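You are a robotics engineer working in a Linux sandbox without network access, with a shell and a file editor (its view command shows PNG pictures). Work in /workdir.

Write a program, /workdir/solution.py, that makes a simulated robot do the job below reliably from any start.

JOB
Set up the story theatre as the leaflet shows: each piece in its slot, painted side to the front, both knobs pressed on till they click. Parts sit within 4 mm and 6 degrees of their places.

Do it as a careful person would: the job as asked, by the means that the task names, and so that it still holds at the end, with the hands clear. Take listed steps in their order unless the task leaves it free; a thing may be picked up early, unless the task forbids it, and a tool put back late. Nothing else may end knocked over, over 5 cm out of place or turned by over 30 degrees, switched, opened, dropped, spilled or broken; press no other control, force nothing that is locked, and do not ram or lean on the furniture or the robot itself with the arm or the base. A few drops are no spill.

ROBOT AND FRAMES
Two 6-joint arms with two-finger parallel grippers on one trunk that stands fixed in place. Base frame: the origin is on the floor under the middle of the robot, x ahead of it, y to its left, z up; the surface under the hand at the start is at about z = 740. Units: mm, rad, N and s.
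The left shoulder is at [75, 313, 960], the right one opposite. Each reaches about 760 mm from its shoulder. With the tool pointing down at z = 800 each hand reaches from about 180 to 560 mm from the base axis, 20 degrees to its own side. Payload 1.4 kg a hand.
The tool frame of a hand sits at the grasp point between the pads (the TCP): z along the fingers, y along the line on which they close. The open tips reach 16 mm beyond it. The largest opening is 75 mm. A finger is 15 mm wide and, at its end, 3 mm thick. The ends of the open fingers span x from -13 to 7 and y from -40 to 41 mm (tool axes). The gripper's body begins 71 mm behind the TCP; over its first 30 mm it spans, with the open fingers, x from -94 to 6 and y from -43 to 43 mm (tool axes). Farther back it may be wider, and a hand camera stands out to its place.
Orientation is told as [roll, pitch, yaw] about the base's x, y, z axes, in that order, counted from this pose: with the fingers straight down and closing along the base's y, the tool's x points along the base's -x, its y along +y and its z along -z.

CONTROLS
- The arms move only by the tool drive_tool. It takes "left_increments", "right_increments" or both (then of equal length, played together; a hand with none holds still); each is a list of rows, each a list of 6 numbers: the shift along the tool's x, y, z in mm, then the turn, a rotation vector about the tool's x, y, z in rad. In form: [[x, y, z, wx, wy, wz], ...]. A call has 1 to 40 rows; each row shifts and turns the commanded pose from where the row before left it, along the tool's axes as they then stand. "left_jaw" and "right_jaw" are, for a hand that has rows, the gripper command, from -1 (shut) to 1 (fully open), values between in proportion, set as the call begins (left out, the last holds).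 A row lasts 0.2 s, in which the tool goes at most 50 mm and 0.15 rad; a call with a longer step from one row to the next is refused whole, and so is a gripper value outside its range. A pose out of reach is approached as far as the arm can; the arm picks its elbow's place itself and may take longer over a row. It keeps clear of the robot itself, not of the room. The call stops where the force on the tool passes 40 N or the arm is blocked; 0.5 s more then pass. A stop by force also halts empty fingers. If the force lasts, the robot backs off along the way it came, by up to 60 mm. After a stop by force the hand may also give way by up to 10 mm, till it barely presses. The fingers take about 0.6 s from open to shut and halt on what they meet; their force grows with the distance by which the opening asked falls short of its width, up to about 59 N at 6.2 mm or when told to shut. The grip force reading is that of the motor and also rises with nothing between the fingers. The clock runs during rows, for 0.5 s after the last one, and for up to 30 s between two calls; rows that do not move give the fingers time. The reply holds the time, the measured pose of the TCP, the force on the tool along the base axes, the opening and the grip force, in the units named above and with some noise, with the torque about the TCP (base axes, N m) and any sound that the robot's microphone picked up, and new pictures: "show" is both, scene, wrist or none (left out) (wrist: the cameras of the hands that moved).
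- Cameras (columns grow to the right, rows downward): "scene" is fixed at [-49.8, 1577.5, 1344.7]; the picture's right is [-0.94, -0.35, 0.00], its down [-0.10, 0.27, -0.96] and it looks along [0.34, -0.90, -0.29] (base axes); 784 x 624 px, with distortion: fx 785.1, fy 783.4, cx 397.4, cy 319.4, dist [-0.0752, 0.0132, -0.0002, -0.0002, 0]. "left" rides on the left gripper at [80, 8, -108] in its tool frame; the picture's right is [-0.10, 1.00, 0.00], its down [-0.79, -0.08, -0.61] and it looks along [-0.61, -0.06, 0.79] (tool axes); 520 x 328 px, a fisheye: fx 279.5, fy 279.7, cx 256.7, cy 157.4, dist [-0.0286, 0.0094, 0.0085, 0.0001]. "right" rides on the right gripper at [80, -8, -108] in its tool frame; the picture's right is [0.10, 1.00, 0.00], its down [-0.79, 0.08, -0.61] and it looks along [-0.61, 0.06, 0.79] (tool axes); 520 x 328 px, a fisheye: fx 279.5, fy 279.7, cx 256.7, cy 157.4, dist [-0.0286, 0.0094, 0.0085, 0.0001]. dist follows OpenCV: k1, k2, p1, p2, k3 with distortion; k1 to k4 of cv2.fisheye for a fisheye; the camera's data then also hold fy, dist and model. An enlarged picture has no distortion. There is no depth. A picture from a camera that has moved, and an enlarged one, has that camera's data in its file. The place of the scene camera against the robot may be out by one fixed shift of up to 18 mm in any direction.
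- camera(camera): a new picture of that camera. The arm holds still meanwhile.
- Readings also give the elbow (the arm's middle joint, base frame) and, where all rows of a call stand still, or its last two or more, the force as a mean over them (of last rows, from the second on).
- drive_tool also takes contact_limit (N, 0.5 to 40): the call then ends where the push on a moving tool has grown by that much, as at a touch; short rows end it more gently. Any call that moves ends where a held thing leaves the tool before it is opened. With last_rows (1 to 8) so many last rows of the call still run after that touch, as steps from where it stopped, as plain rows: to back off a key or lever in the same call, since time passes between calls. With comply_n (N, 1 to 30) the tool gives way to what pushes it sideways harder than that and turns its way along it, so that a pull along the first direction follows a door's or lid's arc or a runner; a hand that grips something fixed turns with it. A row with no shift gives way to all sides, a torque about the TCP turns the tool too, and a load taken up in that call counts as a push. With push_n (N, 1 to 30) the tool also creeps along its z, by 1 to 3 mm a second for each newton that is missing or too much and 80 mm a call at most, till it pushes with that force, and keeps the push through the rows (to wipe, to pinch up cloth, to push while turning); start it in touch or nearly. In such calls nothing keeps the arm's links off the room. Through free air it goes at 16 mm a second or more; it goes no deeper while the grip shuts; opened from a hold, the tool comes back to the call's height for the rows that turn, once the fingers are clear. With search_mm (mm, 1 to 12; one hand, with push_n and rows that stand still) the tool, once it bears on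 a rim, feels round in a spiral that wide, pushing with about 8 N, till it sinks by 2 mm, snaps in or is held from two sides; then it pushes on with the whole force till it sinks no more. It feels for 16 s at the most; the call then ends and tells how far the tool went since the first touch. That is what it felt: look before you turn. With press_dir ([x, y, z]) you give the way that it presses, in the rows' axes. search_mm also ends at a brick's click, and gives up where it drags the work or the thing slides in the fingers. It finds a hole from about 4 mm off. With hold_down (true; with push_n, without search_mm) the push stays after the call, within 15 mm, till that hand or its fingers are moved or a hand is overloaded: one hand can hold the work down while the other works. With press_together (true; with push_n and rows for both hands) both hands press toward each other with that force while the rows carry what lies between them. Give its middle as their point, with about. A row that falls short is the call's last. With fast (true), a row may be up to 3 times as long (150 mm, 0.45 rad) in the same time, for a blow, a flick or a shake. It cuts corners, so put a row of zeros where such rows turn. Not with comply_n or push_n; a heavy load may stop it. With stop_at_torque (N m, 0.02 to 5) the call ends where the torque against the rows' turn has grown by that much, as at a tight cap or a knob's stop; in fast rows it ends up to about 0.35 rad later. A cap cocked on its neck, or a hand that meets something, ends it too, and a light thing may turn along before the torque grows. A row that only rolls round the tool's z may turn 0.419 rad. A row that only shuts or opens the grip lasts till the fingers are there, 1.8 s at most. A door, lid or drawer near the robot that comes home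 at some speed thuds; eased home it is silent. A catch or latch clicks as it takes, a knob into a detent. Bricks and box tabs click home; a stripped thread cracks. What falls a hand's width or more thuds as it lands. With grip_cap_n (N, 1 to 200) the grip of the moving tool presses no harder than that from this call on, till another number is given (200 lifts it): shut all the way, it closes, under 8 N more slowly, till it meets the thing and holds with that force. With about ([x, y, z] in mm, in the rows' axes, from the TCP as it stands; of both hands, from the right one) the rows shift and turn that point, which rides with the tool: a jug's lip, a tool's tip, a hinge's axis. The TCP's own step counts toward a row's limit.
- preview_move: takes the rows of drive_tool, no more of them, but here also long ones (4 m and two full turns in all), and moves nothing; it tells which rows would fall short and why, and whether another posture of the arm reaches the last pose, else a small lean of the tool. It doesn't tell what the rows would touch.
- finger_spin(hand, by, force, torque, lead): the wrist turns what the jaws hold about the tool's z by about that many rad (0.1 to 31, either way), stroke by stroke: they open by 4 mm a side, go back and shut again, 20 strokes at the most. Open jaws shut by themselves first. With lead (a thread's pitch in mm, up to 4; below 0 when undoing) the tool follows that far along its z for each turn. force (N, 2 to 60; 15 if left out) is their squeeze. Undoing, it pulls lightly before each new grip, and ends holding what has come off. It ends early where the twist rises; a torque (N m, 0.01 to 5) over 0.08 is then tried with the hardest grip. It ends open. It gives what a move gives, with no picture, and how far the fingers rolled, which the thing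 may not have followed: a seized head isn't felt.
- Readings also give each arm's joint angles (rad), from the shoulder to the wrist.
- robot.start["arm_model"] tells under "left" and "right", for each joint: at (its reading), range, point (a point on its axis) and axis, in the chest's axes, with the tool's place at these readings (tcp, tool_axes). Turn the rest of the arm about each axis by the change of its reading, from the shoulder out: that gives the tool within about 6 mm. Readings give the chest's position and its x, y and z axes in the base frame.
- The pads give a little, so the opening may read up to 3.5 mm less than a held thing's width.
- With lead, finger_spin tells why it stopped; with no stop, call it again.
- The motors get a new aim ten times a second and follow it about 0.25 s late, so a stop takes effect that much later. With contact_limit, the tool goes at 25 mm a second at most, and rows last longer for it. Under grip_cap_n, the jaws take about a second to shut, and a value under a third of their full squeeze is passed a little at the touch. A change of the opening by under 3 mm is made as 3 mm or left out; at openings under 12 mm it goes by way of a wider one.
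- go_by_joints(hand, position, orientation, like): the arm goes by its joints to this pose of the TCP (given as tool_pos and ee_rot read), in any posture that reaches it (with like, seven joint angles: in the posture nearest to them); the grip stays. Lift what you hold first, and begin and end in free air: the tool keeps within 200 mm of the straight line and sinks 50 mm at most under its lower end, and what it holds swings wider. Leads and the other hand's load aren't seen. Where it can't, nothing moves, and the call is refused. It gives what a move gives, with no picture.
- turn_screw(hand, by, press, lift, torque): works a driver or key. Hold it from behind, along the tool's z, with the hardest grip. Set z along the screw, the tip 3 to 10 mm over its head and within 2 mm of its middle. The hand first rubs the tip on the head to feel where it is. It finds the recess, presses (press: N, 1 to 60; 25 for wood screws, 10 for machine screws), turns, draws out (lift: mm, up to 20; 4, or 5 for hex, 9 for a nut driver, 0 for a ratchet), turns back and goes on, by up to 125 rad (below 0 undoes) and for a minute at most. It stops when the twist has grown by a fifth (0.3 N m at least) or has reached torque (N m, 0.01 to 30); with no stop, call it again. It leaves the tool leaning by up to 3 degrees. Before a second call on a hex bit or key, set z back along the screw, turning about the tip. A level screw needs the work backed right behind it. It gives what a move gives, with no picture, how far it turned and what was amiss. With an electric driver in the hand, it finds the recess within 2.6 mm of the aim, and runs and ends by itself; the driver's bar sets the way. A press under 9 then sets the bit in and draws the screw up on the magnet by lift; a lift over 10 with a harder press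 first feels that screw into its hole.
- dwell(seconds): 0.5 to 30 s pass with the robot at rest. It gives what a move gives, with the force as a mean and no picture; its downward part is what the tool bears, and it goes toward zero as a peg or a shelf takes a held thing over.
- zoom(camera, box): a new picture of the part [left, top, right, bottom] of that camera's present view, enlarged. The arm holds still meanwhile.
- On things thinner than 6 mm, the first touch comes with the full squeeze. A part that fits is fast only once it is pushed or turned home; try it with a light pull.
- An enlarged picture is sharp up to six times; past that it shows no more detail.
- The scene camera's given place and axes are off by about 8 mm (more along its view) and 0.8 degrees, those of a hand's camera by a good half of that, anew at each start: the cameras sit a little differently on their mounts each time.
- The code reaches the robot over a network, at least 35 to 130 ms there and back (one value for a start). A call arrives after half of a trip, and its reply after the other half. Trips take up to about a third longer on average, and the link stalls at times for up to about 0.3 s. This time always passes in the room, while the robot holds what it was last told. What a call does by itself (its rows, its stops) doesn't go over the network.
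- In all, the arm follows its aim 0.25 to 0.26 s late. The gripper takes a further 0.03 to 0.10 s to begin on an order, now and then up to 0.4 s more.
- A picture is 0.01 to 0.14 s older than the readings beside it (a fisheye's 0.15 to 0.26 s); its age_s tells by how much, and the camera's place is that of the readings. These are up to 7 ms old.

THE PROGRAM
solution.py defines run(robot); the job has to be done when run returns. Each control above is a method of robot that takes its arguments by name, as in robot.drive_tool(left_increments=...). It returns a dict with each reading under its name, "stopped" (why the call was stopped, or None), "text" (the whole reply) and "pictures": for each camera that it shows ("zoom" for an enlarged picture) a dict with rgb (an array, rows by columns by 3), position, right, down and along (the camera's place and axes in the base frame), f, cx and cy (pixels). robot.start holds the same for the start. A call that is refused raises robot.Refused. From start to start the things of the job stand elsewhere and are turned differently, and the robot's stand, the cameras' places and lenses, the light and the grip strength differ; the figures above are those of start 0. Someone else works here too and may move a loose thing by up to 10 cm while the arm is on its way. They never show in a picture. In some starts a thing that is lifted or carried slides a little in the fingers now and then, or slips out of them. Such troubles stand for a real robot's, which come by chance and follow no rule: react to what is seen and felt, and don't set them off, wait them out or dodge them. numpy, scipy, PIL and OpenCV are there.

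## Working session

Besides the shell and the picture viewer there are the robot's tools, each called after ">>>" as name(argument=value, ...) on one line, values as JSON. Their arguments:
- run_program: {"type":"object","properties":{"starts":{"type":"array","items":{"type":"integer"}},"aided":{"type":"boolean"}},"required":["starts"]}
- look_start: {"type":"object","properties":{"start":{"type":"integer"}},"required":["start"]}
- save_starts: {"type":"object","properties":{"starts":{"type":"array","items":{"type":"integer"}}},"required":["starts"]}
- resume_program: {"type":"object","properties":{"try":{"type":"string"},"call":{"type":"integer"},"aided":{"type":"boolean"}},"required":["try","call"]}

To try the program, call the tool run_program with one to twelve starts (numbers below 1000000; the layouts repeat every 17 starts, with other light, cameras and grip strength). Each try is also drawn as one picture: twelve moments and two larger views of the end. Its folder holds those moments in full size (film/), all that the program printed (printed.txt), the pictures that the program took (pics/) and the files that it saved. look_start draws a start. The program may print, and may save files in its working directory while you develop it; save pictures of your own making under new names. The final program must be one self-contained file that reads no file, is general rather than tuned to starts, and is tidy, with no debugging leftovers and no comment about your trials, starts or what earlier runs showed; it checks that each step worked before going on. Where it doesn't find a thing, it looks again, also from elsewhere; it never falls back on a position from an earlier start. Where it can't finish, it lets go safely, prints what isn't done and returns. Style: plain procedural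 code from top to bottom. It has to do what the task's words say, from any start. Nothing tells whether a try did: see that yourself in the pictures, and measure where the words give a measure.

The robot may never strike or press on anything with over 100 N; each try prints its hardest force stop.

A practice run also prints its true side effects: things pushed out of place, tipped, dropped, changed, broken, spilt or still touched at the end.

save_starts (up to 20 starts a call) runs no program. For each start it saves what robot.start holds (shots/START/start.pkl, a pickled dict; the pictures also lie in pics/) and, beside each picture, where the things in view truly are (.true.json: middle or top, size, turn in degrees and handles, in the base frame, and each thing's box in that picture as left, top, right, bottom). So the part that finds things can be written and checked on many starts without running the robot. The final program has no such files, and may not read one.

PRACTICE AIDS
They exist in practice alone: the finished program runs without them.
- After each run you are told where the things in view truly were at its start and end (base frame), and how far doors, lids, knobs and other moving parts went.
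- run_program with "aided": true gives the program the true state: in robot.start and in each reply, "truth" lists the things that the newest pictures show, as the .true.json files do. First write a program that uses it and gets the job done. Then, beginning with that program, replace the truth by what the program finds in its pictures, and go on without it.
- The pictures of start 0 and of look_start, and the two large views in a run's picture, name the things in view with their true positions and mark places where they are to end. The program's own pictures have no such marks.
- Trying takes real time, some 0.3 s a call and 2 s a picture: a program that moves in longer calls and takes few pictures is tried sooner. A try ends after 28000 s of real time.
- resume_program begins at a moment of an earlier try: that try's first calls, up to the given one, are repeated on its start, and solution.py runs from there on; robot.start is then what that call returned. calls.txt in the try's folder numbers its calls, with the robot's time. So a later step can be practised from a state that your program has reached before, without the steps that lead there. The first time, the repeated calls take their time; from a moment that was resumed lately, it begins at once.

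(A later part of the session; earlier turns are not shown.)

>>> resume_program(try="009_start16", call=48)

```text
start 16: the program ran to its end; ended at 218 s after 59 calls; force stops 0; side effects: theatre hare is still touched; picture: runs/012_start16/film.png
truly, at the start (base frame, mm): theatre stage middle [356.0, 142.0, 751.0], turned 90.0 degrees; toy sheep middle [321.0, 507.0, 767.0], turned -81.0 degrees; toy duck middle [333.0, 430.0, 766.0], turned -81.0 degrees; toy hare middle [345.0, 356.0, 773.0], turned -81.0 degrees; apple tree middle [389.0, 526.0, 797.0], turned -81.0 degrees; meadow gate middle [402.0, 442.0, 774.0], turned -81.0 degrees; toy barn middle [415.0, 358.0, 788.0], turned -81.0 degrees; meadow backdrop middle [560.0, 466.0, 812.0], turned -81.0 degrees; left stage curtain middle [474.0, 503.0, 810.0], turned -81.0 degrees; right stage curtain middle [489.0, 405.0, 810.0], turned -81.0 degrees; stage arch middle [484.0, -140.0, 766.0], turned 8.0 degrees; stage pillar middle [563.0, -205.0, 829.0], turned -82.0 degrees; stage pillar middle [573.0, -284.0, 829.0], turned -82.0 degrees; round knob middle [424.0, -224.0, 757.0], turned -82.0 degrees; round knob middle [435.0, -303.0, 757.0], turned -82.0 degrees; scenery board middle [447.0, 449.0, 748.0], turned -81.0 degrees
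truly, at the end (base frame, mm): theatre stage middle [356.0, 141.0, 751.0], turned 90.0 degrees; toy sheep middle [321.0, 507.0, 767.0], turned -81.0 degrees; toy duck middle [333.0, 430.0, 766.0], turned -81.0 degrees; toy hare middle [372.0, 189.0, 789.0], turned 90.0 degrees; apple tree middle [389.0, 526.0, 797.0], turned -81.0 degrees; meadow gate middle [402.0, 442.0, 774.0], turned -81.0 degrees; toy barn middle [415.0, 358.0, 788.0], turned -81.0 degrees; meadow backdrop middle [561.0, 466.0, 812.0], turned -81.0 degrees; left stage curtain middle [474.0, 503.0, 810.0], turned -81.0 degrees; right stage curtain middle [489.0, 405.0, 810.0], turned -81.0 degrees; stage arch middle [484.0, -140.0, 766.0], turned 8.0 degrees; stage pillar middle [563.0, -205.0, 829.0], turned -82.0 degrees; stage pillar middle [573.0, -284.0, 829.0], turned -82.0 degrees; round knob middle [424.0, -224.0, 757.0], turned -82.0 degrees; round knob middle [435.0, -303.0, 757.0], turned -82.0 degrees; scenery board middle [447.0, 449.0, 748.0], turned -81.0 degrees
) V [3.01 1.54 0.31] rot [ 0.02  0.7  -0.32] F [-5.34  2.85  4.76] None
[13] sight l stage 0.99
seen V [2.17 2.78 0.72] rot [-0.27  0.53 -0.18] F [-2.86  1.17  7.63] None
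[16] sight l stage 1.0
tilted V [ 0.77 -1.85  4.5 ] rot [ 17.09 -11.03   1.94] F [-6.01  3.94  1.31] None
start V [3.94 4.9  2.19] rot [ 18.23 -11.89   1.86] F [0.79 0.75 1.78] None
(18, 12, 3, 3, 3) V [ 5.54  6.49 -1.  ] rot [ 18.63 -12.41   1.91] F [ 1.07 -0.53  4.35] None
(18, 12, -8, -8, 3) V [-0.24  0.82 -2.88] rot [ 19.52 -13.33   1.98] F [-7.5  6.3  2.3] None
(18, 12, -8, -8, 3) V [-0.07  0.95 -3.72] rot [ 19.76 -13.49   2.03] F [-5.44  4.06  3.54] None
(0, 0, -4.0, -4.0, 3) V [  0.76  -0.44 -11.14] rot [ 0.25 -1.42  0.32] F [ 4.1 -3.8  0.5] None
(0, 0, 0, 0, 3) V [  1.25   0.13 -11.7 ] rot [-0.67 -0.81  0.4 ] F [ 3.7 -3.9  5.4] None
(0, 0, 0, 0, 3) V [  1.34   0.16 -11.71] rot [-0.67 -0.8   0.4 ] F [ 3.45 -4.26  5.39] None
[26] sight l stage 0.99
seen V [  0.45  -0.31 -11.37] rot [-0.93 -0.79  0.21] F [ 2.34 -3.71  8.22] None
[29] sight l stage 1.0
tilted V [0.49 2.94 7.56] rot [17.77 11.18 -2.1 ] F [-6.59  1.36  1.13] None
start V [3.01 4.59 1.74] rot [18.51 11.82 -1.81] F [-6.01  1.15  1.71] None
all V [  0.83  -0.89 -11.61] rot [ 0.5  -0.03 -0.18] F [ 3.58 -1.83  2.52] None
[34] sight l stage 0.99
seen V [ -0.18  -0.68 -11.41] rot [ 0.51 -0.12 -0.19] F [-0.85 -0.49  7.82] None
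[37] sight l stage 1.0
tilted V [5.5  0.21 4.53] rot [-16.51 -12.04  -1.92] F [ 2.82 -0.91 -2.89] None
start V [3.62 4.49 3.11] rot [-18.34 -11.71  -1.61] F [ 0.48 -0.14  2.4 ] None
all V [ -0.4    0.05 -12.55] rot [-1.14  0.02  0.42] F [-3.18  1.19  5.19] None
[42] sight l stage 0.99
seen V [ -0.6    0.66 -11.71] rot [-1.24 -0.16  0.31] F [-4.28  1.36  8.03] None
[45] sight l stage 0.99
tilted V [ 1.47 -0.63  4.59] rot [-11.23   7.63   0.89] F [ 4.21 -3.   -2.1 ] None
start V [3.04 2.86 1.99] rot [-12.07   8.24   0.76] F [-0.83 -1.11  2.93] None
all V [ 1.95 -0.35 -7.21] rot [ 0.16  1.12 -0.61] F [-3.39  2.63  1.97] None
[50] sight l stage 1.0
seen V [ 0.82  0.7  -9.78] rot [-0.17  0.49 -0.63] F [-0.85  0.41  6.92] None
[53] sight l stage 1.0
tilted V [ 0.03 -0.01  6.87] rot [11.49 -7.02  0.98] F [-5.7   3.55  1.14] None
start V [3.39 2.61 2.67] rot [12.07 -7.95  0.85] F [-0.65  1.08  2.64] None
all V [ 0.05 -1.75 -9.76] rot [-0.52 -0.97  0.33] F [ 3.9  -3.98  5.06] None
[58] sight l stage 1.0
seen V [-0.47 -0.58 -9.62] rot [-0.5  -1.03  0.24] F [ 2.99 -3.62  8.41] None
calls 59 sim 218.2 real 210 cpu 2
```

```bash
cd /workdir && head -12 runs/012_start16/printed.txt
```

```text
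[3] sight l stage 1.0
tilted V [1.61 0.1  1.87] rot [-16.84  11.91   2.04] F [ 3.69 -2.19 -2.04] None
start V [5.52 5.39 3.58] rot [-18.24  12.46   1.64] F [-3.58  2.68  0.99] None
(18, 12, 3, 3, 3) V [ 6.34  5.31 -0.95] rot [-18.08  12.35   1.59] F [-1.41  1.55  2.99] None
(18, 12, -8, -8, 3) V [ 1.45  2.13 -2.03] rot [-19.67  13.4    1.41] F [ 2.6 -4.1  1.1] None
(18, 12, -8, -8, 3) V [ 1.02  2.02 -2.53] rot [-19.69  13.33   1.51] F [ 1.39 -3.76  4.99] None
(0, 0, -4.0, -4.0, 3) V [ 2.68  1.14 -0.02] rot [-0.9   1.72 -0.26] F [-4.7  1.9  3.2] None
(0, 0, 0, 0, 3) V [3.15 1.44 0.26] rot [ 0.02  0.92 -0.31] F [-6.3  2.9  3.6] None
(0, 0, 0, 0, 3) V [3.01 1.54 0.31] rot [ 0.02  0.7  -0.32] F [-5.34  2.85  4.76] None
[13] sight l stage 0.99
seen V [2.17 2.78 0.72] rot [-0.27  0.53 -0.18] F [-2.86  1.17  7.63] None
[16] sight l stage 1.0
```

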